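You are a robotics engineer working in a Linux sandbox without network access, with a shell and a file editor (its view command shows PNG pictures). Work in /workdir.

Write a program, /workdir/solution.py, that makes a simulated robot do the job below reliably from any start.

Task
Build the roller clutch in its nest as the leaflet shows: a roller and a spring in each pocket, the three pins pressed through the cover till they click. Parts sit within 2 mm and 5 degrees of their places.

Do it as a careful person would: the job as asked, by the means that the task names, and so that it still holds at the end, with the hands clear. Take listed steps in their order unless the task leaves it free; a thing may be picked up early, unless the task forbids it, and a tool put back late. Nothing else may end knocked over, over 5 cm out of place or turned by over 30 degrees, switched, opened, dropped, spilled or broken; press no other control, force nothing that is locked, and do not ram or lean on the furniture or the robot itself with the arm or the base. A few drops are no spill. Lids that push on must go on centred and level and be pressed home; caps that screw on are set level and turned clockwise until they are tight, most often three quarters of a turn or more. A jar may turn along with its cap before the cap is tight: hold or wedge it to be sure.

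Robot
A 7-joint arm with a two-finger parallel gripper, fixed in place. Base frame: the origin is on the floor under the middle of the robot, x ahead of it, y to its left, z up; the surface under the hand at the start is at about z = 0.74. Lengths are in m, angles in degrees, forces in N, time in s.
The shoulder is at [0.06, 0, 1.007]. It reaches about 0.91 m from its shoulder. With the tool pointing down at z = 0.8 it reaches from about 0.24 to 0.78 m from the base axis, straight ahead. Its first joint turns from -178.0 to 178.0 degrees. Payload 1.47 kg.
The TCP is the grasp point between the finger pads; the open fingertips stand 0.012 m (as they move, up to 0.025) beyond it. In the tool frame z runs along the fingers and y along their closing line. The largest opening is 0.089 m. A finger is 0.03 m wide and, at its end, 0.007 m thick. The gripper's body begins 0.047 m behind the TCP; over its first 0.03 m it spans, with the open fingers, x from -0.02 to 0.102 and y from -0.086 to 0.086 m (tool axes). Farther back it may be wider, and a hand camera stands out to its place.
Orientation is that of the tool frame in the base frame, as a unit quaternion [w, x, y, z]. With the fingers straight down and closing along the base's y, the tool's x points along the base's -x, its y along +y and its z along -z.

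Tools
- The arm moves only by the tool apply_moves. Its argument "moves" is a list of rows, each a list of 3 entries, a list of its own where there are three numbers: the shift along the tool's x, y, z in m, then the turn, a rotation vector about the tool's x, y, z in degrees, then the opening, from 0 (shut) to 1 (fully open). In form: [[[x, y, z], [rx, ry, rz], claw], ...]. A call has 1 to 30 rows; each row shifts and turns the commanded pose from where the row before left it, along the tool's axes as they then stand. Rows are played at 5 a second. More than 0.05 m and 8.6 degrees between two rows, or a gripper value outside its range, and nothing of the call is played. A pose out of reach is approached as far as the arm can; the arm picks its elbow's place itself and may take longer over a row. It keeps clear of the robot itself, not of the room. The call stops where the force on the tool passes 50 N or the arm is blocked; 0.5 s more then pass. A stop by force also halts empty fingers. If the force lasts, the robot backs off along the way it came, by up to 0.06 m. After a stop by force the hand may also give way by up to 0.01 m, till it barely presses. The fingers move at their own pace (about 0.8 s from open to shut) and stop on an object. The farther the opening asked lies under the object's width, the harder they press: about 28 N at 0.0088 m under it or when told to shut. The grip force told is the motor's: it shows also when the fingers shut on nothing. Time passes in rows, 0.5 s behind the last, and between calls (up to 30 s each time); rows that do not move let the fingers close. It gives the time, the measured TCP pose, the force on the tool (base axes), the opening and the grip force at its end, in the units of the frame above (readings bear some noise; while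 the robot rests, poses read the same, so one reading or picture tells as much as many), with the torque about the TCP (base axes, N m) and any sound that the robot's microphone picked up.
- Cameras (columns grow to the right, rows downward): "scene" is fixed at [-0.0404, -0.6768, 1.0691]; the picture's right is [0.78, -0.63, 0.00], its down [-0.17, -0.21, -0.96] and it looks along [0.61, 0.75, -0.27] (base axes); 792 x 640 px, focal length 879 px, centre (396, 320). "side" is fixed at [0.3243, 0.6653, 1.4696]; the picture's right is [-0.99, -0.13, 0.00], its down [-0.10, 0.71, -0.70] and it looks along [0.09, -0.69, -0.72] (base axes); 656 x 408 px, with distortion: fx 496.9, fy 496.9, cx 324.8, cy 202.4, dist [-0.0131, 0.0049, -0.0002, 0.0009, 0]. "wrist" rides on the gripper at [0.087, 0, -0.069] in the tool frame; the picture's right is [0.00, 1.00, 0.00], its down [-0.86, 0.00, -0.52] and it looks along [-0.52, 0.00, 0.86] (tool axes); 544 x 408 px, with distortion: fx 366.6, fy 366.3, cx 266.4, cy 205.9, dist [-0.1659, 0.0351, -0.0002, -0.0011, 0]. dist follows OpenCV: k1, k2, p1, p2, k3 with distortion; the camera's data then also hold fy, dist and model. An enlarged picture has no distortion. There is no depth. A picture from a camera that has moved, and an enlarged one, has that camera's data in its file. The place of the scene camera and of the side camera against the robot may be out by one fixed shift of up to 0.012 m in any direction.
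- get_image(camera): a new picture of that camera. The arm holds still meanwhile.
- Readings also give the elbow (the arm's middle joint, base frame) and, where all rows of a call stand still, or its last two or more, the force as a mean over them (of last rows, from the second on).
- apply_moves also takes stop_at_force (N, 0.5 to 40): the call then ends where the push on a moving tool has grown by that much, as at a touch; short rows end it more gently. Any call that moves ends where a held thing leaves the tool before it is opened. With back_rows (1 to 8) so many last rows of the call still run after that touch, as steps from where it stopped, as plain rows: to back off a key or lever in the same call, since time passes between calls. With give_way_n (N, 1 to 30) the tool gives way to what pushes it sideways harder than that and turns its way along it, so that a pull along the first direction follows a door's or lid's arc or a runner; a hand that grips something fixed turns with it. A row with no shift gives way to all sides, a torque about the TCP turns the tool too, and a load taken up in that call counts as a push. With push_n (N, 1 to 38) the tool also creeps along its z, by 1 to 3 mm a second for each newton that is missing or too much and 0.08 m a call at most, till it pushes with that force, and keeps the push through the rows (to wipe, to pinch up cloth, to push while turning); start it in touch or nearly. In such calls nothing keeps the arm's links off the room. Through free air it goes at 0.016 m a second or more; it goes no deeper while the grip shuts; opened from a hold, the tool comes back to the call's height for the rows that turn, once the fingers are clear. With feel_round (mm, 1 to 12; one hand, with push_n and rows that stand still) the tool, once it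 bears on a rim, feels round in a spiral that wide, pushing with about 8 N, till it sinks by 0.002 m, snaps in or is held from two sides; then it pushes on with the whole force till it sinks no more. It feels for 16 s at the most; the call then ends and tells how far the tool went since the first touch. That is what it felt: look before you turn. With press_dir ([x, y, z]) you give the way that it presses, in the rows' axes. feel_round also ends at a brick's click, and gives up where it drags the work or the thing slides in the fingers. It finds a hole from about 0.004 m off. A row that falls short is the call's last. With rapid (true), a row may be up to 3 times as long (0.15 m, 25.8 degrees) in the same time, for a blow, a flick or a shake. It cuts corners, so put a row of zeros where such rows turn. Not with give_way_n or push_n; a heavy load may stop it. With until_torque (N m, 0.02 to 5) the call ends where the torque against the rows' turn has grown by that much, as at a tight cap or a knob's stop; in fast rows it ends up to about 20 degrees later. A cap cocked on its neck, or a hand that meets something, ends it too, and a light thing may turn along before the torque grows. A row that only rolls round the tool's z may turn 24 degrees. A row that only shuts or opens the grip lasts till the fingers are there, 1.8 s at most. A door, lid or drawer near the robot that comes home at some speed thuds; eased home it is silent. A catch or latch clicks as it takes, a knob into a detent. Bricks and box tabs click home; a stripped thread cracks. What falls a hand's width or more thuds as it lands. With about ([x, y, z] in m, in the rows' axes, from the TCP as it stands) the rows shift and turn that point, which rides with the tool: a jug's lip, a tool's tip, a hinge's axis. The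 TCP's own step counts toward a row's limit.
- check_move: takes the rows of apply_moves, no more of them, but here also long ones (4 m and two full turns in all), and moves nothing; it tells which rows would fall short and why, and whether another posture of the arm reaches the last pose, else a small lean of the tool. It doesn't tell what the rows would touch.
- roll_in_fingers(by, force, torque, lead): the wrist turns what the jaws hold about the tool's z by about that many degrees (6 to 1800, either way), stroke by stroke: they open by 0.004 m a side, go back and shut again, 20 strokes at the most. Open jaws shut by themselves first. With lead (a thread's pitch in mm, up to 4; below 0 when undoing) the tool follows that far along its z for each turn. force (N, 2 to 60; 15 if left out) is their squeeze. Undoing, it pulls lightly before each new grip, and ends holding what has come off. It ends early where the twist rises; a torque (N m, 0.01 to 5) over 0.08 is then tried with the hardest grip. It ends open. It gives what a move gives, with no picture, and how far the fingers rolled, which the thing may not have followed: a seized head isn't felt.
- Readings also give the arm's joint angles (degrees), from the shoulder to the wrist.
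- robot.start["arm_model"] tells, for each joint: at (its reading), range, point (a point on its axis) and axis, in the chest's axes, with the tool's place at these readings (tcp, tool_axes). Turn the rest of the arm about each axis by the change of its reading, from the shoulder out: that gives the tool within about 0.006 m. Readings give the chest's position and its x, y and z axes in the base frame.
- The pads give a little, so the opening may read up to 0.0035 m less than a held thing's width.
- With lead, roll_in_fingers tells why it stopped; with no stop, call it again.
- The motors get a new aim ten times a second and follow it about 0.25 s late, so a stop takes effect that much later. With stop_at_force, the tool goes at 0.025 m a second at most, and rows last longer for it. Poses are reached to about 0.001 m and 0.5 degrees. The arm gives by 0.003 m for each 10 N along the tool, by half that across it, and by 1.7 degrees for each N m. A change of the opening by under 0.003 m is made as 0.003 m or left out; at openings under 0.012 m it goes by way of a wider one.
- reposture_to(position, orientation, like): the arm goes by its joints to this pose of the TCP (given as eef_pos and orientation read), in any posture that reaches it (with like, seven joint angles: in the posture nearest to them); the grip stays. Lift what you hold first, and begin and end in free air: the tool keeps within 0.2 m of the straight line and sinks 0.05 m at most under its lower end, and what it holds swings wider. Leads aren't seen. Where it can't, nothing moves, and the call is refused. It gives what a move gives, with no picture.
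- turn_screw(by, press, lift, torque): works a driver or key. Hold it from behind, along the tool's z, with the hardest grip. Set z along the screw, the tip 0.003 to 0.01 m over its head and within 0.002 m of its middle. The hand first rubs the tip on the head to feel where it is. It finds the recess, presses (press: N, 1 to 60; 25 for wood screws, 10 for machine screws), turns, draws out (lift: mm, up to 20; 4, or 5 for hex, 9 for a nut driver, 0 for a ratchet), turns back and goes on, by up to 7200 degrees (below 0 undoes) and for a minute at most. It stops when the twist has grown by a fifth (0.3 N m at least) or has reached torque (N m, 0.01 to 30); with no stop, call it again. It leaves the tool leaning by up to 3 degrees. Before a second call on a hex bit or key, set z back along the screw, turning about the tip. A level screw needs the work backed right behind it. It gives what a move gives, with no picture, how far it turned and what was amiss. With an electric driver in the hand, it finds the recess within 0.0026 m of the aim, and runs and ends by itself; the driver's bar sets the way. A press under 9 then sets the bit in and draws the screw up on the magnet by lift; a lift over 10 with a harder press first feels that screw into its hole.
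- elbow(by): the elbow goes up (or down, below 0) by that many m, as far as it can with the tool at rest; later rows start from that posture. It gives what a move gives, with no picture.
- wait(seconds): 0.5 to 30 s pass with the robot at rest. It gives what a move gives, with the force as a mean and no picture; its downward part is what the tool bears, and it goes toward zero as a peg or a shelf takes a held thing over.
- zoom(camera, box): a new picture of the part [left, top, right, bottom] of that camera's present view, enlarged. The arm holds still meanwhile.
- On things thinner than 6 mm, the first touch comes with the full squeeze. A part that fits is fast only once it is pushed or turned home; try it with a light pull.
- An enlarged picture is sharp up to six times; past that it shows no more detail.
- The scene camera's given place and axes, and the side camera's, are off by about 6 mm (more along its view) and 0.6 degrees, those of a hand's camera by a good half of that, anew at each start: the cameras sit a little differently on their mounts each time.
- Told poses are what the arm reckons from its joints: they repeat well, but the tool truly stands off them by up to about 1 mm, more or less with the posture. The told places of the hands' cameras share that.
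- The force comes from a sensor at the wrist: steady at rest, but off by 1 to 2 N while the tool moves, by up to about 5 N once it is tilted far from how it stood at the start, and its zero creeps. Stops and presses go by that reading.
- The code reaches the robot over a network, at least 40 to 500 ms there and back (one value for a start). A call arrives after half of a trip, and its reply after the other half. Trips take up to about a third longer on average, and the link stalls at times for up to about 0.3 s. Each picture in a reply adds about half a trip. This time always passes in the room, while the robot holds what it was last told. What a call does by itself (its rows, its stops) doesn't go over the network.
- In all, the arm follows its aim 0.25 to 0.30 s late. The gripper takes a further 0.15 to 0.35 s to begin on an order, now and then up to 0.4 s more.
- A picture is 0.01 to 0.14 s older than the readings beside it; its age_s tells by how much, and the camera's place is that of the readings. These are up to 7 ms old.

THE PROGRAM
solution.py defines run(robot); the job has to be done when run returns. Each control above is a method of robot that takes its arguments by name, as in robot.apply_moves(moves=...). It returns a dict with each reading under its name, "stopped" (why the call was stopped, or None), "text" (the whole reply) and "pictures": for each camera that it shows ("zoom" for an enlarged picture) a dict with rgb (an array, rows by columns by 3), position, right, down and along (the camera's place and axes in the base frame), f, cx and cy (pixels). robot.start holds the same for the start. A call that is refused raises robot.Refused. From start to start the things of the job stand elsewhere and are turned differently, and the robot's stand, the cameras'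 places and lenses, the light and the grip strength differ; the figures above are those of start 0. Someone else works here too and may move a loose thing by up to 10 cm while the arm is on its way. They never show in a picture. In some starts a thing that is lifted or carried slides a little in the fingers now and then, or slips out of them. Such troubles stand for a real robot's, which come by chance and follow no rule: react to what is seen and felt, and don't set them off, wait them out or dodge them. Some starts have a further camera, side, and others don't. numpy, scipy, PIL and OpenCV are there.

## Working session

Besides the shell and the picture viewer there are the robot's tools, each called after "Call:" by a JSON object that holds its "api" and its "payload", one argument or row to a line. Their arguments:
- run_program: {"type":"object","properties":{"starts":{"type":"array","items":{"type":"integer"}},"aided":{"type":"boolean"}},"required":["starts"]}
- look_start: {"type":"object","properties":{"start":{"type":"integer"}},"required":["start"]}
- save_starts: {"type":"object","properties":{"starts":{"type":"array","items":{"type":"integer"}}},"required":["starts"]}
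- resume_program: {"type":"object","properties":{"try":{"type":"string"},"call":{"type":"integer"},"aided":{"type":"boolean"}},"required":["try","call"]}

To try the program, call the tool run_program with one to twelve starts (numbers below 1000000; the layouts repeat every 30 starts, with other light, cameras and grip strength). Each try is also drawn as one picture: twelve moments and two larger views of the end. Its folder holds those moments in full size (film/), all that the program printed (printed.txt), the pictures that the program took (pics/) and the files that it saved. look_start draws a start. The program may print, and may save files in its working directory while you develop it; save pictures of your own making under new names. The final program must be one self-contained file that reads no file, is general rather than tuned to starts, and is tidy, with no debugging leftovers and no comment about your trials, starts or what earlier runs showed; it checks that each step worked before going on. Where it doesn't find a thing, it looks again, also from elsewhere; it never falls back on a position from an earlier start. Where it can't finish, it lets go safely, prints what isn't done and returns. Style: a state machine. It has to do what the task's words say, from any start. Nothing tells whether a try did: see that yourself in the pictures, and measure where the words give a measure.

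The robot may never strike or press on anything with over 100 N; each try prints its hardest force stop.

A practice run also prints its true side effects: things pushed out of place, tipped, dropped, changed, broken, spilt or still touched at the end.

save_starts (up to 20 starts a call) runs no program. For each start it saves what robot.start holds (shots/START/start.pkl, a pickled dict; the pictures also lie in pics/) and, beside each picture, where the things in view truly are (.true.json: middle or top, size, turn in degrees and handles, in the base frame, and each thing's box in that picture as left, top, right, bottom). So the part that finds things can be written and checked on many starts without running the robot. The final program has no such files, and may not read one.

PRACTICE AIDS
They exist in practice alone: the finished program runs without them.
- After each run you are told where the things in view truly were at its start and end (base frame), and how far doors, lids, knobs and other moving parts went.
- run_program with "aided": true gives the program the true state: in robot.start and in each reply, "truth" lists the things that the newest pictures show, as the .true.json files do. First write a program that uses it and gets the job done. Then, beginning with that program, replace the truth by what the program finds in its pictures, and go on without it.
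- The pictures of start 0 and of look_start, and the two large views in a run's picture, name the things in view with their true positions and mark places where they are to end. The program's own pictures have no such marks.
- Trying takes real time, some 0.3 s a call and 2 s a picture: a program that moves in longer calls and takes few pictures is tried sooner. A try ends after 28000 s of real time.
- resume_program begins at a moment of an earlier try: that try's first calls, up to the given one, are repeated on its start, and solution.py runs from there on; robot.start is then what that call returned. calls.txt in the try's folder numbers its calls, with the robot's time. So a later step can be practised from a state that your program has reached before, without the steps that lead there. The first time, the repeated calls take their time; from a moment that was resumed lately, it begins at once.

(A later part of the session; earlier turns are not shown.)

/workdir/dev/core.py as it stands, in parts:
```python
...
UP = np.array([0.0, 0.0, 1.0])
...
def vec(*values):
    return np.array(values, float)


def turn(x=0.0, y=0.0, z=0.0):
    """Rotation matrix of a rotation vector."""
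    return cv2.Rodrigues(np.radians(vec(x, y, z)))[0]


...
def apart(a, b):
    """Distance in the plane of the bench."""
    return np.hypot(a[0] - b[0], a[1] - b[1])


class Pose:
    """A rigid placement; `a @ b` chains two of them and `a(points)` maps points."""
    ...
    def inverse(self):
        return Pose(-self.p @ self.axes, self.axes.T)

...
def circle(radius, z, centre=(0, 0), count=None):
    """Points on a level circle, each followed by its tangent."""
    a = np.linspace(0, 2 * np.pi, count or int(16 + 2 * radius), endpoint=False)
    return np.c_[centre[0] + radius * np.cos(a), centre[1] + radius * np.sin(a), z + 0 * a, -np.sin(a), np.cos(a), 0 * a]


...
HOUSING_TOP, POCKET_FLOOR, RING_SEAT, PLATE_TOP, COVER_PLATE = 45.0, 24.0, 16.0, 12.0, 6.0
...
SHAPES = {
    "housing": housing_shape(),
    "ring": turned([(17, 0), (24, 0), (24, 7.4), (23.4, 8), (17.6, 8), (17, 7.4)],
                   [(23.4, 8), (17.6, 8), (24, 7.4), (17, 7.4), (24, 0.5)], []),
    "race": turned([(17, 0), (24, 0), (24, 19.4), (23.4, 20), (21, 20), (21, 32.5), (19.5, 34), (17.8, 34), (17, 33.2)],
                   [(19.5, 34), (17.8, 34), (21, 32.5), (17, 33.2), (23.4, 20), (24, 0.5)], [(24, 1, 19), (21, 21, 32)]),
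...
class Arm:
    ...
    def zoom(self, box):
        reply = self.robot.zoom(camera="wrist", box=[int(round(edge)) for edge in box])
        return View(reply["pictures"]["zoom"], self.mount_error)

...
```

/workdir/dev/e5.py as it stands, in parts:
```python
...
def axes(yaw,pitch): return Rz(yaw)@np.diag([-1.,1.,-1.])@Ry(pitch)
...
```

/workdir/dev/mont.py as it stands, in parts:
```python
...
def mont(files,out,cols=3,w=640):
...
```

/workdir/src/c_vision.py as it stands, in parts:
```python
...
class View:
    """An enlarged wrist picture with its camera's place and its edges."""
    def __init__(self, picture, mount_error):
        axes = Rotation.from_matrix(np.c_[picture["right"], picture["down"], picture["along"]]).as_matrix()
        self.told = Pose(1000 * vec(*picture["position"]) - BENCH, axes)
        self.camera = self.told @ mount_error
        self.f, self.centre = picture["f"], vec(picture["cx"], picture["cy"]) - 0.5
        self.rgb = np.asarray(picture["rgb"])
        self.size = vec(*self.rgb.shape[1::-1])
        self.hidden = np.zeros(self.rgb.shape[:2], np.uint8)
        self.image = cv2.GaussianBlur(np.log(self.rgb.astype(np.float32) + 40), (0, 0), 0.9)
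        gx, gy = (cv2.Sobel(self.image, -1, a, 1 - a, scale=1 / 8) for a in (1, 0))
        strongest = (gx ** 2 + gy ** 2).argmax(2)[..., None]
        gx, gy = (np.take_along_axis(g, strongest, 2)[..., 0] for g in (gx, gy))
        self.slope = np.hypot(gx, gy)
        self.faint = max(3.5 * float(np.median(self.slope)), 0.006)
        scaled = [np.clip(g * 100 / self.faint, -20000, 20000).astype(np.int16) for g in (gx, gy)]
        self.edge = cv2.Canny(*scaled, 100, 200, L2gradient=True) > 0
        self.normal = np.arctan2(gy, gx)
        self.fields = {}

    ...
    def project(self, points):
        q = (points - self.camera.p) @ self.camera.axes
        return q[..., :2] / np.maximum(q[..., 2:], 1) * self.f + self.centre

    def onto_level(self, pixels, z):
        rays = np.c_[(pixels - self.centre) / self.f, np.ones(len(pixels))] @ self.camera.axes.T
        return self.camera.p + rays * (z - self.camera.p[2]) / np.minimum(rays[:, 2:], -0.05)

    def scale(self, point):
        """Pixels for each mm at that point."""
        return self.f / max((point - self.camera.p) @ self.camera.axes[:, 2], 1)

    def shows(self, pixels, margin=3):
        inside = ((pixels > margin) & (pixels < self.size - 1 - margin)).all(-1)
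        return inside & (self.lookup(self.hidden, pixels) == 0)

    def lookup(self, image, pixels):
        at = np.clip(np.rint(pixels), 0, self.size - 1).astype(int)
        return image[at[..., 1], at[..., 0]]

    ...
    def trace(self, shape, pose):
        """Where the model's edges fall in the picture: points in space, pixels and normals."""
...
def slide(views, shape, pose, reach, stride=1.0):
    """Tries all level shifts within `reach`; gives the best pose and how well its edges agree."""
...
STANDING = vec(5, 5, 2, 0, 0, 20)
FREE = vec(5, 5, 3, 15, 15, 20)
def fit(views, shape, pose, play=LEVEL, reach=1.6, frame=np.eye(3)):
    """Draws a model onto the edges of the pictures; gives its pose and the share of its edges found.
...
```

View /workdir/pics/a.png

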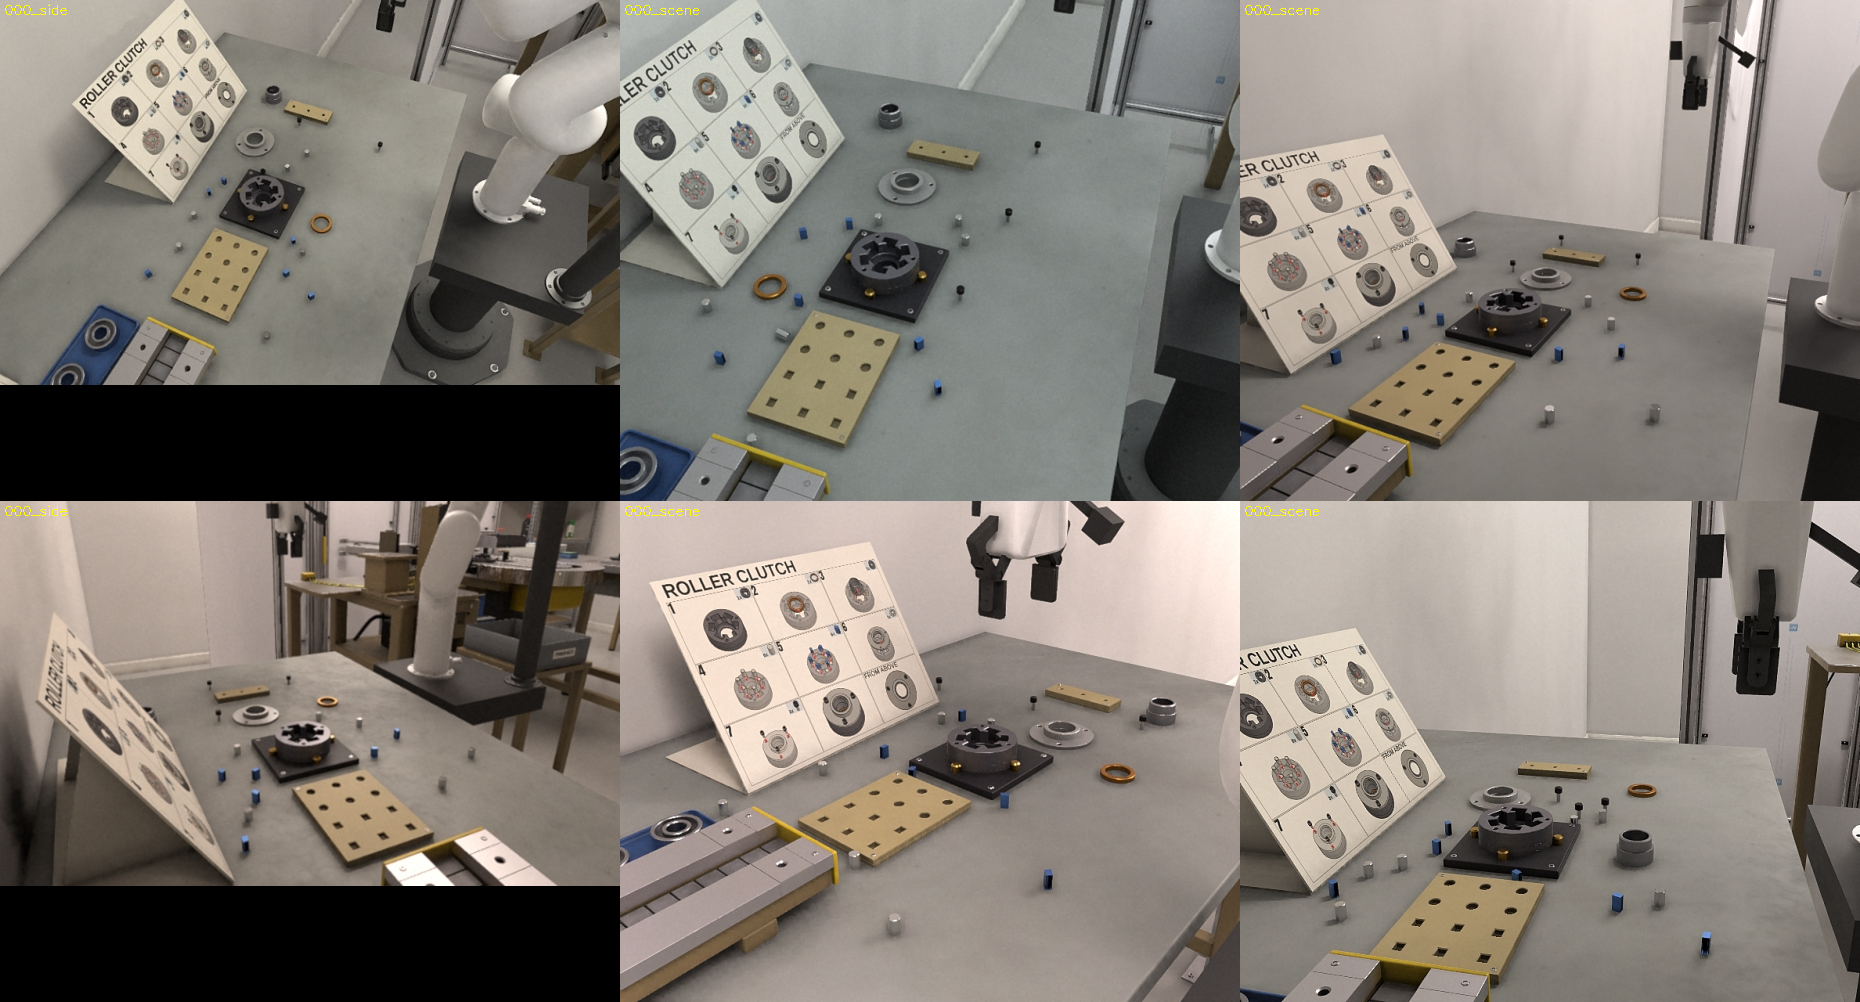

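```bash
cd /workdir && cat > src/e_find.py <<'E'
# ---------------------------------------------------------------- finding the parts

SMALL = ("roller", "spring", "pin")
CELL, CORNER, CELLS = 2.0, vec(120, -900), (450, 900)
GRID = np.dstack([*(np.indices(CELLS) * CELL + CORNER[:, None, None]), np.zeros(CELLS)])


@dataclass(eq=False)
class Part:
    kind: str
    pose: Pose
    score: float = 0.0

    @property
    def shape(self):
        return SHAPES[self.kind]

    @property
    def middle(self):
        return self.pose(self.shape.middle)

    @property
    def corners(self):
        return self.pose(self.shape.hull)

    @property
    def upright(self):
        tilt = self.pose.tilt
        return (tilt if self.kind in ("pin", "race", "cover") else min(tilt, 180 - tilt)) < 8


def cell_of(points):
    at = np.clip(np.rint((np.asarray(points)[..., :2] - CORNER) / CELL), 0, vec(*CELLS) - 1).astype(int)
    return at[..., 0], at[..., 1]


def level_edges(view, z):
    """A picture's edge pixels laid on a level: places, directions of their normals, and length of each."""
    rows, columns = np.nonzero(view.edge & (view.hidden == 0))
    pixels, angle = np.c_[columns, rows].astype(float), view.normal[rows, columns]
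    points = view.onto_level(pixels, z)
    along = view.onto_level(pixels + np.c_[-np.sin(angle), np.cos(angle)], z) - points
    return points, np.arctan2(along[:, 0], -along[:, 1]), np.linalg.norm(along, axis=1)


def peaks(votes, least, spacing, most):
    found = np.argwhere((votes == ndimage.maximum_filter(votes, int(spacing / CELL))) & (votes > least))
    return [GRID[i, j] for i, j in sorted(found, key=lambda at: -votes[at[0], at[1]])[:most]]


def round_spots(views, rims):
    """Places where level circles (radius, height) may have their centre."""
    votes = np.zeros(CELLS)
    for view in views:
        tally = np.zeros(CELLS)
        for radius, z in rims:
            points, angle, length = level_edges(view, z)
            for side in (-radius, radius):
                centres = points[:, :2] + side * np.c_[np.cos(angle), np.sin(angle)]
                np.add.at(tally, cell_of(centres), length / radius)
        votes = np.maximum(votes, cv2.GaussianBlur(tally, (0, 0), 1.2))
    return peaks(votes, 0.08, 30, 10)


def small_spots(views):
    """Places where edges of all directions crowd together, as they do round a small part."""
    votes = np.zeros(CELLS)
    for view in views:
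        points, angle, length = level_edges(view, 12)
        sums = np.zeros((3, *CELLS))
        for layer, weight in zip(sums, (1, np.cos(2 * angle), np.sin(2 * angle))):
            np.add.at(layer, cell_of(points), length * weight)
            layer[:] = cv2.GaussianBlur(layer, (0, 0), 6 / CELL) / CELL ** 2
        votes = np.maximum(votes, sums[0] - np.hypot(sums[1], sums[2]))
    return peaks(votes, 0.04, 14, 400)


def attitudes(kind):
    """The ways in which a part of this kind may stand, lean or lie."""
    def spun(axes, period, step):
        return [turn(z=angle) @ axes for angle in range(0, period, step)]

    level, lying = np.eye(3), turn(y=90)
    if kind == "roller":
        return [level] + spun(lying, 180, 20) + spun(turn(y=50), 360, 45)
    if kind == "pin":
        return [level, turn(y=180)] + spun(turn(y=84), 360, 20) + spun(turn(y=35), 360, 30) + spun(turn(y=60), 360, 30)
    if kind == "spring":
        return spun(level, 180, 15) + spun(lying, 180, 15) + spun(lying @ turn(z=90), 180, 15)
    return spun(level, 120, 4) if kind in ("housing", "cover") else [level]


def resting(kind, axes, spot, level):
    """The pose with that attitude whose middle is over `spot` and whose lowest point is on `level`."""
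    shape = SHAPES[kind]
    p = spot - axes @ shape.middle
    return Pose((p[0], p[1], level - (shape.hull @ axes[2]).min()), axes)


def seeing(views, point, most=4):
    """The pictures that show a point, the most central first."""
    shown = [view for view in views if view.shows(view.project(point), 6 * view.scale(point))]
    return sorted(shown, key=lambda view: np.abs(view.project(point) / view.size - 0.5).max())[:most]


def colour_at(views, point):
    """Blueness, yellowness and brightness of a small patch against each picture's middling colour."""
    shades = []
    for view in views:
        patch = view.project(point + np.array(list(product((-1.5, 0, 1.5), (-1.5, 0, 1.5), (0,)))))
        shades.append(np.median(view.lookup(view.image, patch), axis=0) - view.backdrop)
    red, green, blue = np.median(shades, axis=0)
    return blue - red, red - blue, green


def colour_suits(views, part):
    blueness, yellowness, brightness = colour_at(views, part.pose((0, 0, 20.5)) if part.kind == "pin" else part.middle)
    if part.kind == "spring":
        return blueness > 0.22
    return max(blueness, yellowness) < 0.2 and (brightness < -0.35) == (part.kind == "pin")


def identify(views, kinds, spot, level=0.0, reach=6.0, stride=1.5):
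    """The part, of one of these kinds, that best explains the pictures near a spot; None if none does."""
    trials = []
    for kind in kinds:
        slid = [slide(views, SHAPES[kind], resting(kind, axes, spot, level), reach, stride) for axes in attitudes(kind)]
        for pose, _ in sorted(slid, key=lambda trial: -trial[1])[:3]:
            part = Part(kind, pose)
            if kind in SMALL and not colour_suits(views, part):
                continue
            part.pose, part.score = fit(views, part.shape, pose, STANDING if pose.tilt % 90 == 0 else FREE)
            trials.append(part)
    return max(trials, key=lambda part: part.score, default=None)


E
python3 - <<'E'
s=open('/workdir/src/c_vision.py').read()
s=s.replace("        gx, gy = (cv2.Sobel(self.image","        self.backdrop = np.median(self.image[::6, ::6], axis=(0, 1))\n        gx, gy = (cv2.Sobel(self.image")
open('/workdir/src/c_vision.py','w').write(s)
E
cat > dev/lib.py <<'E'
import json,glob,cv2,numpy as np,pickle
def load(f):
    w=json.load(open(f[:-4]+'.json')); w['rgb']=cv2.imread(f)[...,::-1].copy(); return w
NAMES={'clutch roller':'roller','accordion spring':'spring','bronze thrust ring':'ring','inner race':'race','clutch cover':'cover','locking pin':'pin'}
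def truth(s):
    T={}
    for f in glob.glob(f'/workdir/shots/{s%30}/pics/*.true.json'):
        for t in json.load(open(f))['things']:
            if t['name'] in NAMES: T[tuple(t['centre'])]=(NAMES[t['name']],np.array(t['centre'])*1e3-[0,0,740],t['yaw'],t['tilt'])
    return list(T.values())
def draw(v,shape,pose,im=None,col=(0,0,255)):
    im=v.rgb[...,::-1].copy() if im is None else im
    for u in v.trace(shape,pose)[1]: cv2.circle(im,tuple(np.int32(u*16)),14,col,-1,cv2.LINE_AA,4)
    return im
np.set_printoptions(precision=2,suppress=True,linewidth=150)
E
cat > dev/t5.py <<'E'
import sys,time; sys.path.insert(0,'dev')
from core import *; from lib import *; from mont import mont
for s in (0,1,11):
    vs=[View(load(f),Pose()) for f in sorted(glob.glob(f'runs/009_start{s}/pics/*zoom.png'))]
    T=truth(s); t=time.time()
    for kind,rims in (('housing',[(50,45)]),('ring',[(23.7,8),(17.3,8)]),('race',[(20.5,34),(17.4,34),(23.7,20)]),('cover',[(50,6),(28,17),(21.7,17)])):
        sp=round_spots(vs,rims); R=[]
        for i,p in enumerate(sp):
            w=seeing(vs,p+SHAPES[kind].middle,3)
            q=identify(w,[kind],p,0,3) if w else None
            if q: R.append((round(q.score,2),i,q.pose.p.round(1).tolist()))
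        print(s,kind,sorted(R)[::-1][:3],[x[1] for x in T if x[0]==kind],round(time.time()-t,1))
    sp=small_spots(vs); print(len(sp))
    print([(x[0],int(np.argmin([apart(p,x[1]) for p in sp])),round(min(apart(p,x[1]) for p in sp))) for x in T if x[0] in SMALL])
E
cat src/[a-e]_*.py > dev/core.py; python3 dev/t5.py
```

```text
0 housing [(np.float64(0.31), 6, [894.3, -0.1, -12.1]), (np.float64(0.22), 1, [564.9, 19.6, -10.4]), (np.float64(0.2), 5, [907.5, 107.0, -11.6])] [] 0.9
0 ring [(np.float64(0.67), 2, [713.4, 168.2, 1.0]), (np.float64(0.3), 1, [392.8, 73.6, 0.5]), (np.float64(0.29), 7, [355.9, -225.5, -0.2])] [array([715., 169.,   4.])] 1.3
0 race [(np.float64(0.41), 1, [392.3, 74.1, 0.7]), (np.float64(0.26), 3, [713.4, 171.0, 1.5]), (np.float64(0.25), 5, [708.9, 416.5, 0.0])] [array([394.,  75.,  17.])] 1.7
0 cover [(np.float64(0.51), 0, [353.7, -222.9, 1.8]), (np.float64(0.24), 4, [708.4, 510.1, 1.6]), (np.float64(0.24), 2, [709.3, 419.0, 1.3])] [array([ 355., -223.,    8.])] 2.7
212
[('roller', 22, 1), ('spring', 125, 5), ('roller', 53, 1), ('spring', 133, 4), ('roller', 51, 4), ('spring', 130, 7), ('roller', 65, 2), ('spring', 170, 6), ('roller', 55, 3), ('spring', 128, 3), ('roller', 82, 8), ('spring', 155, 9), ('pin', 120, 2)]
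1 housing [(np.float64(0.25), 8, [869.4, 4.7, -11.8]), (np.float64(0.25), 0, [570.5, 119.9, -10.3]), (np.float64(0.21), 9, [875.4, -23.6, -12.2])] [] 1.0
1 ring [(np.float64(0.65), 0, [688.0, 293.1, -0.2]), (np.float64(0.34), 9, [895.5, -0.2, -0.3]), (np.float64(0.29), 1, [463.2, -15.1, 0.1])] [array([684., 294.,   4.])] 1.3
1 race [(np.float64(0.48), 0, [462.7, -9.2, -0.8]), (np.float64(0.26), 8, [709.5, 516.0, 0.8]), (np.float64(0.26), 1, [688.0, 292.7, 0.4])] [array([459.,  -7.,  17.])] 1.7
1 cover [(np.float64(0.38), 9, [891.5, -14.8, 0.8]), (np.float64(0.37), 0, [405.0, 107.5, -1.1]), (np.float64(0.27), 5, [713.4, 522.1, 0.7])] [array([400., 107.,   8.])] 2.5
227
[('roller', 30, 4), ('spring', 109, 9), ('roller', 44, 10), ('spring', 156, 8), ('roller', 131, 4), ('spring', 165, 4), ('roller', 22, 7), ('spring', 145, 3), ('roller', 99, 8), ('spring', 120, 13), ('roller', 86, 7), ('spring', 149, 9), ('pin', 110, 7)]
11 housing [(np.float64(0.24), 2, [569.3, 220.1, -8.5]), (np.float64(0.1), 6, [536.1, 264.9, -11.2]), (np.float64(0.09), 9, [590.3, 179.5, -11.7])] [] 0.9
11 ring [(np.float64(0.64), 2, [422.0, 221.7, -2.0]), (np.float64(0.3), 5, [710.2, -113.6, 2.0]), (np.float64(0.29), 3, [671.5, 56.7, -1.1])] [array([422., 221.,   4.])] 1.1
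11 race [(np.float64(0.49), 4, [703.1, -118.9, -1.7]), (np.float64(0.22), 3, [671.9, 51.3, -2.3]), (np.float64(0.2), 5, [568.2, 217.4, -0.8])] [array([ 703., -119.,   17.])] 1.4
11 cover [(np.float64(0.6), 2, [674.9, 54.0, -3.3]), (np.float64(0.2), 6, [708.0, -119.3, 0.1]), (np.float64(0.18), 5, [571.3, 222.8, 0.4])] [array([674.,  54.,   8.])] 2.1
89
[('roller', 10, 2), ('spring', 46, 5), ('roller', 30, 67), ('spring', 49, 6), ('roller', 33, 5), ('spring', 51, 1), ('roller', 29, 8), ('spring', 32, 4), ('roller', 77, 73), ('spring', 77, 130), ('roller', 42, 7), ('spring', 74, 12), ('pin', 11, 4)]
```

```bash
cd /workdir && cat > src/f_map.py <<'E'
def find_large(views, kind, where=None):
    """The best match for the housing, ring, race or cover among the places that `where` allows."""
    rims = {"housing": [(50, HOUSING_TOP)], "ring": [(23.7, 8), (17.3, 8)],
            "race": [(20.5, 34), (17.4, 34), (23.7, 20)], "cover": [(50, 6), (28, 17), (21.7, 17)]}[kind]
    found = []
    for spot in round_spots(views, rims, where):
        close = seeing(views, spot + SHAPES[kind].middle, 1 if kind == "housing" else 3)
        if close:
            found.append(identify(close, [kind], spot, PLATE_TOP if kind == "housing" else 0, 3))
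    return max(found, key=lambda part: part.score, default=None)


def calibrate(views, poses):
    """The camera's error on its mount, and the housing's pose, that reconcile these sightings of it."""
    marks = circle(45, HOUSING_TOP, count=6)[:, :3]
    seen = [view.camera.inverse()(pose(marks)) for view, pose in zip(views, poses)]

    def unpack(x):
        return Pose(x[:3], turn(*x[3:6])), Pose(poses[0].p + x[6:9], turn(z=poses[0].yaw + x[9]))

    def misfit(x):
        error, housing = unpack(x)
        gaps = [x[:3] * 0.1, x[3:6] * 0.7]
        for view, q in zip(views, seen):
            model = (view.told @ error).inverse()(housing(marks))
            gaps.append((model[:, :2] / model[:, 2:] * q[:, 2:] - q[:, :2]).ravel())
        return np.concatenate(gaps)

    solution = least_squares(misfit, np.zeros(10), loss="soft_l1", f_scale=0.3)
    return *unpack(solution.x), float(np.sqrt(np.mean(solution.fun[6:] ** 2)))


# ---------------------------------------------------------------- the map of the bench

def disc(radius):
    size = 2 * int(radius / CELL) + 1
    return cv2.getStructuringElement(cv2.MORPH_ELLIPSE, (size, size))


def grown(mask, by):
    return cv2.dilate(mask.astype(np.uint8), disc(by)) > 0


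def shrunk(mask, by):
    return ~grown(~mask, by)


def from_point(p):
    return np.hypot(GRID[..., 0] - p[0], GRID[..., 1] - p[1])


class Bench:
    """Where the bench top is bare, and how high the fixed things on it stand."""
    LEAFLET_SLOPE, CHUTE_HEIGHT, BEARING_HEIGHT, POST_CIRCLE, POST_HEIGHT = 1.75, 60.0, 30.0, 64.0, 26.0

    def __init__(self, housing):
        self.housing, self.hue = housing, None
        self.bare, self.wood, self.blue = (np.zeros(CELLS, bool) for _ in range(3))
        self.heights = np.zeros(CELLS)

    def learn(self, views):
        """Spreads the bare area over the even patches of its hue that overlap it."""
        patches = []
        for view in views:
            busy = cv2.dilate((view.slope > max(0.025, 2 * view.faint)).astype(np.uint8), np.ones((3, 3), np.uint8))
            labels = cv2.connectedComponents(1 - busy, connectivity=4)[1]
            pixels = view.project(GRID).reshape(-1, 2)
            cells = np.flatnonzero(view.shows(pixels))
            label, colour = view.lookup(labels, pixels[cells]), view.lookup(view.image, pixels[cells])
            for large in np.flatnonzero(np.bincount(label)[1:] * CELL ** 2 > 1200) + 1:
                patches.append((cells[label == large], np.diff(np.median(colour[label == large], axis=0))))
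        if self.hue is None:
            in_front = (GRID[..., 0] < self.housing.p[0]) & (from_point(self.housing.p) < 300)
            cells, self.hue = max(patches, key=lambda patch: in_front.flat[patch[0]].sum())
            self.bare.flat[cells] = True
        for _ in range(6):
            for cells, hue in patches:
                if np.abs(hue - self.hue).max() < 0.05 and self.bare.flat[cells].sum() * CELL ** 2 > 1000:
                    self.bare.flat[cells] = True
        for view in views:
            pixels = view.project(GRID + PLATE_TOP * UP)
            shown = view.shows(pixels)
            warmth, blueness = (np.diff(view.lookup(view.image, pixels[shown])) - self.hue).T
            self.wood[shown] |= (np.abs(blueness + 0.3) < 0.13) & (np.abs(warmth + 0.1) < 0.1)
            self.blue[shown] |= blueness > 0.2

    def settle(self, parts):
        """Works out the heights, leaving out the loose parts."""
        for part in parts:
            if part.kind not in SMALL:
                self.bare |= from_point(part.pose.p) < part.shape.radius + 2
        taken = grown(shrunk(~self.bare, 16), 16)
        taken = grown(taken, 8) & ~self.bare
        trays = grown(shrunk(grown(self.wood, 8), 18), 20)
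        bearings = grown(shrunk(grown(self.blue, 24), 44), 30)
        radius = from_point(self.housing.p)
        plates = trays | (radius < 102)
        unknown = grown(shrunk(taken & ~plates & ~bearings, 10), 12) & taken
        behind = unknown & (GRID[..., 0] > self.housing.p[0] + 100)
        depth = np.cumsum(behind, axis=0)
        depth -= np.maximum.accumulate(np.where(behind, 0, depth), axis=0)
        self.heights = np.select(
            [radius < 52, radius < self.POST_CIRCLE, behind, unknown, taken & bearings, taken],
            [HOUSING_TOP, self.POST_HEIGHT, 10 + self.LEAFLET_SLOPE * CELL * depth, self.CHUTE_HEIGHT,
             self.BEARING_HEIGHT, PLATE_TOP])
        self.heights = np.minimum(self.heights, 260)

    def with_parts(self, parts):
        heights = self.heights.astype(np.float32)
        for part in parts:
            corners = part.corners
            footprint = np.zeros(CELLS, np.uint8)
            cv2.fillConvexPoly(footprint, cv2.convexHull(np.int32(np.c_[cell_of(corners)[::-1]])), 1)
            heights = np.maximum(heights, footprint * np.float32(corners[:, 2].max()))
        return heights

    def open_ground(self):
        """Where a loose part may be: on or next to the bare bench, or on a tray or the nest's plate."""
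        return (grown(self.bare, 24) & (self.heights <= PLATE_TOP)) | (self.heights == PLATE_TOP)


def find_small(views, bench, larger):
    """All rollers, springs and pins that lie about, the likeliest first."""
    where = bench.open_ground()
    for part in larger:
        where &= from_point(part.pose.p) > part.shape.radius + 2
    found = []
    for spot in small_spots(views, where):
        close = seeing(views, spot + 12 * UP, 3)
        part = identify(close, SMALL, spot, 0, 10, 2) if close else None
        if part:
            found.append(part)
    distinct = []
    for part in sorted(found, key=lambda part: -part.score):
        if all(apart(part.middle, other.middle) > 11 for other in distinct):
            distinct.append(part)
    return distinct


E
python3 - <<'E'
s=open('/workdir/src/e_find.py').read()
s=s.replace("def round_spots(views, rims):","def round_spots(views, rims, where):").replace("return peaks(votes, 0.08, 30, 10)","return peaks(votes * where, 0.08, 30, 6)")
s=s.replace("def small_spots(views):","def small_spots(views, where):").replace("return peaks(votes, 0.04, 14, 400)","return [spot for spot in peaks(votes, 0.04, 14, 600) if where[cell_of(spot)]]")
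open('/workdir/src/e_find.py','w').write(s)
s=open('/workdir/src/f_map.py').read()
s=s.replace("def find_large(views, kind, where=None):","def find_large(views, kind, where):")
open('/workdir/src/f_map.py','w').write(s)
E
cat > dev/t5.py <<'E'
import sys,time; sys.path.insert(0,'dev')
from core import *; from lib import *; from mont import mont
out=[]
for s in eval(sys.argv[1]):
    ws=[load(f) for f in sorted(glob.glob(f'runs/009_start{s}/pics/*zoom.png'))]
    vs=[View(w,Pose()) for w in ws]
    T=truth(s); t=time.time()
    h=find_large(vs,'housing',GRID[...,0]<700); sh=h.shape
    cv=seeing(vs,h.pose((0,0,45)),6); ps=[fit([v],sh,slide([v],sh,h.pose,6)[0],FREE) for v in cv]
    me,H,r=calibrate(cv,[p[0] for p in ps]); print(s,h.score,[round(p[1],2) for p in ps],me.p,H.p,r)
    vs=[View(w,me) for w in ws]
    b=Bench(H); b.learn(vs); big=[]
    for k in ('ring','race','cover'):
        big.append(find_large(vs,k,grown(b.bare,SHAPES[k].radius+14)&(from_point(H.p)>70))); print(k,round(big[-1].score,2),big[-1].middle-[x[1] for x in T if x[0]==k][0],end=' ')
    b.settle(big); print(time.time()-t)
    F=find_small(vs,b,big); print(time.time()-t,len(F))
    def tr(p):
        x=min(T,key=lambda x:apart(x[1],p.middle)); d=apart(x[1],p.middle)
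        return f'{p.kind[:3]} {p.score:.2f} t{p.pose.tilt:.0f} '+(f'[{x[0][:3]} {d:.0f} t{x[3]}]' if d<12 else f'?({p.middle[0]:.0f},{p.middle[1]:.0f})')
    print('; '.join(tr(p) for p in F[:22]))
    im=cv2.applyColorMap(np.uint8(np.sqrt(b.with_parts(big+F[:15])/260)*255),cv2.COLORMAP_JET); im[b.bare&(b.with_parts(big+F[:15])==0)]=(90,90,90)
    out.append(im[::-1,::-1][40:400,100:800].copy())
mont(out,'pics/a.png',2,800)
E
cat src/[a-f]_*.py > dev/core.py; rm -f pics/a.png; python3 dev/t5.py 0,1,2,7
```

```text
0 0.5430118859686885 [np.float64(0.56), np.float64(0.45)] [ 1.06 -3.64 -0.64] [570.8   19.84  -2.01] 0.2009051171451506
ring 0.64 [ 2.43  0.97 -0.58] race 0.58 [ 1.95  0.83 -1.68] cover 0.7 [ 2.83 -1.41 -1.61] 3.4863228797912598
17.419018507003784 70
spr 0.67 t0 [spr 3 t0]; spr 0.64 t0 [spr 2 t0]; spr 0.63 t3 [spr 2 t0]; spr 0.62 t90 [spr 4 t90]; spr 0.59 t0 [spr 3 t0]; rol 0.58 t0 [rol 3 t0]; pin 0.51 t0 [pin 3 t0]; pin 0.51 t0 ?(661,-116); pin 0.49 t0 ?(701,34); spr 0.48 t0 [spr 2 t0]; rol 0.39 t90 ?(701,-561); rol 0.38 t0 [rol 3 t0]; rol 0.37 t90 ?(506,-561); rol 0.37 t0 [rol 2 t0]; rol 0.37 t0 [rol 3 t0]; rol 0.37 t0 [rol 3 t0]; rol 0.36 t90 ?(197,-261); rol 0.36 t59 ?(396,-563); rol 0.35 t0 [rol 3 t0]; rol 0.34 t51 ?(525,197); pin 0.30 t180 ?(109,-355); pin 0.30 t56 ?(208,-564)
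1 0.5592669722722192 [np.float64(0.57), np.float64(0.51)] [-0.88  1.74  0.41] [571.25 119.16  -2.43] 0.0641827381675197
ring 0.68 [ 2.48 -0.04 -0.91] race 0.5 [ 2.53 -2.47 -0.11] cover 0.74 [ 3.47  0.04 -2.22] 3.827585220336914
23.826476335525513 99
spr 0.75 t0 [spr 4 t0]; spr 0.73 t0 [spr 4 t0]; spr 0.70 t0 [spr 4 t0]; pin 0.66 t0 ?(400,-8); spr 0.64 t0 [spr 4 t0]; pin 0.60 t0 [pin 3 t0]; pin 0.59 t0 ?(626,-274); spr 0.56 t2 [spr 3 t0]; spr 0.52 t0 [spr 4 t0]; rol 0.48 t0 [rol 3 t0]; rol 0.47 t0 [rol 4 t0]; rol 0.47 t0 [rol 3 t0]; rol 0.44 t0 [rol 4 t0]; rol 0.42 t0 [rol 4 t0]; rol 0.41 t90 ?(195,-258); rol 0.40 t90 ?(877,-50); pin 0.37 t91 ?(509,49); pin 0.35 t61 ?(884,263); rol 0.35 t90 ?(502,185); rol 0.35 t57 [rol 4 t90]; rol 0.32 t90 ?(501,-485); rol 0.31 t90 ?(748,166)
2 0.5275404644850055 [np.float64(0.54), np.float64(0.67)] [-0.    4.99  0.72] [568.93 170.49  -1.85] 0.29458408828307153
ring 0.67 [1.69 0.81 1.53] race 0.69 [1.58 0.3  2.18] cover 0.75 [ 1.12 -0.67 -1.62] 3.5325937271118164
17.012834787368774 65
spr 0.73 t0 [spr 2 t0]; spr 0.69 t0 [spr 1 t0]; spr 0.66 t0 [spr 2 t0]; spr 0.65 t0 [spr 3 t0]; spr 0.64 t0 [spr 2 t0]; pin 0.61 t0 [pin 1 t0]; pin 0.58 t0 ?(621,-44); rol 0.54 t0 [rol 2 t0]; pin 0.54 t0 ?(669,149); rol 0.54 t0 [rol 1 t0]; rol 0.52 t0 [rol 2 t0]; pin 0.49 t38 ?(613,343); rol 0.49 t0 [rol 2 t0]; rol 0.45 t0 [rol 2 t0]; rol 0.44 t90 ?(501,-490); rol 0.43 t0 [rol 1 t0]; rol 0.41 t90 ?(195,-259); pin 0.37 t180 ?(538,562); pin 0.36 t180 ?(202,-481); rol 0.33 t90 ?(489,539); rol 0.32 t0 ?(613,300); spr 0.31 t90 [spr 6 t90]
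7 0.607045898535706 [np.float64(0.62), np.float64(0.51)] [-1.97 -4.82 -0.68] [571.95  21.1   -6.98] 0.15682950285470945
ring 0.38 [1.1  3.94 0.14] race 0.51 [ 1.67 -2.68 -1.29] cover 0.38 [ 3.94  1.63 -2.78] 3.792001485824585
20.297722578048706 64
spr 0.71 t0 [spr 5 t0]; spr 0.67 t0 [spr 4 t0]; spr 0.55 t2 [spr 5 t0]; rol 0.53 t0 [rol 4 t0]; pin 0.51 t0 ?(660,-371); spr 0.50 t0 [spr 4 t0]; rol 0.46 t0 [rol 5 t0]; rol 0.43 t0 [rol 5 t0]; rol 0.42 t90 ?(198,-257); pin 0.42 t27 ?(506,-255); spr 0.42 t0 [spr 5 t0]; spr 0.42 t0 [spr 4 t0]; pin 0.42 t21 [pin 6 t0]; rol 0.40 t90 ?(577,514); rol 0.36 t48 ?(697,-564); rol 0.35 t56 ?(395,-561); rol 0.35 t90 ?(558,488); rol 0.34 t90 [rol 4 t90]; rol 0.33 t90 ?(488,-559); rol 0.32 t0 [rol 4 t0]; rol 0.32 t49 ?(778,-301); pin 0.31 t66 ?(501,-48)
```

View /workdir/pics/a.png

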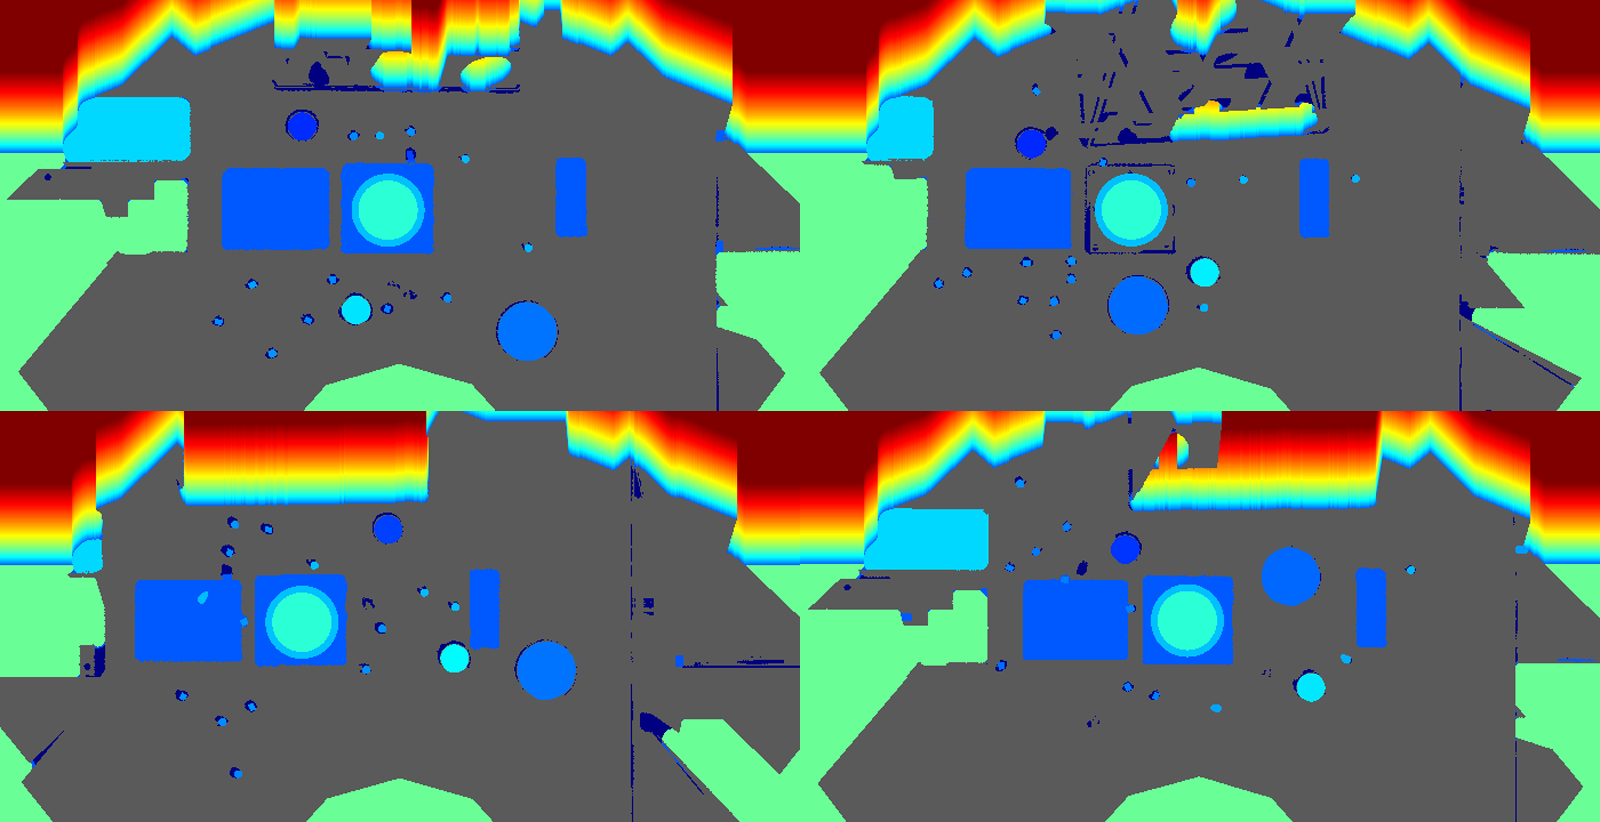

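```bash
cd /workdir && cat > dev/t6.py <<'E'
import sys,time; sys.path.insert(0,'dev')
from core import *; from lib import *; from mont import mont
out=[]
for run in ('009_start0','009_start1','009_start7','009_start21','008_start10','008_start28'):
    vs=[View(load(f),Pose()) for f in sorted(glob.glob(f'runs/{run}/pics/*zoom.png'))]
    ref=np.median([np.diff(v.backdrop) for v in vs[:8]],axis=0)
    a=np.zeros(CELLS+(3,),'u1'); best=np.full(CELLS,1e9)
    for v in vs:
        u=v.project(GRID); d=from_point(v.camera.p); ok=v.shows(u)&(d<best)
        if run[2]=='8': ok&=((u-v.centre)/v.f)[...,1]<0.04
        c=v.lookup(cv2.GaussianBlur(v.image,(0,0),3),u[ok]); h=np.diff(c)-ref
        g=(h[:,0]-h[:,1])/2; w=h.sum(1)
        a[ok]=np.clip(np.c_[128+w*800,128+g*3000,128+0*g],0,255); best[ok]=d[ok]
    a=a[::-1,::-1][40:400,100:800]
    out.append(np.hstack([cv2.applyColorMap(a[...,1].copy(),cv2.COLORMAP_JET),cv2.applyColorMap(a[...,0].copy(),cv2.COLORMAP_JET)]))
mont(out,'pics/a.png',2,950)
E
rm -f pics/a.png; python3 dev/t6.py
```

```text
(no output)
```

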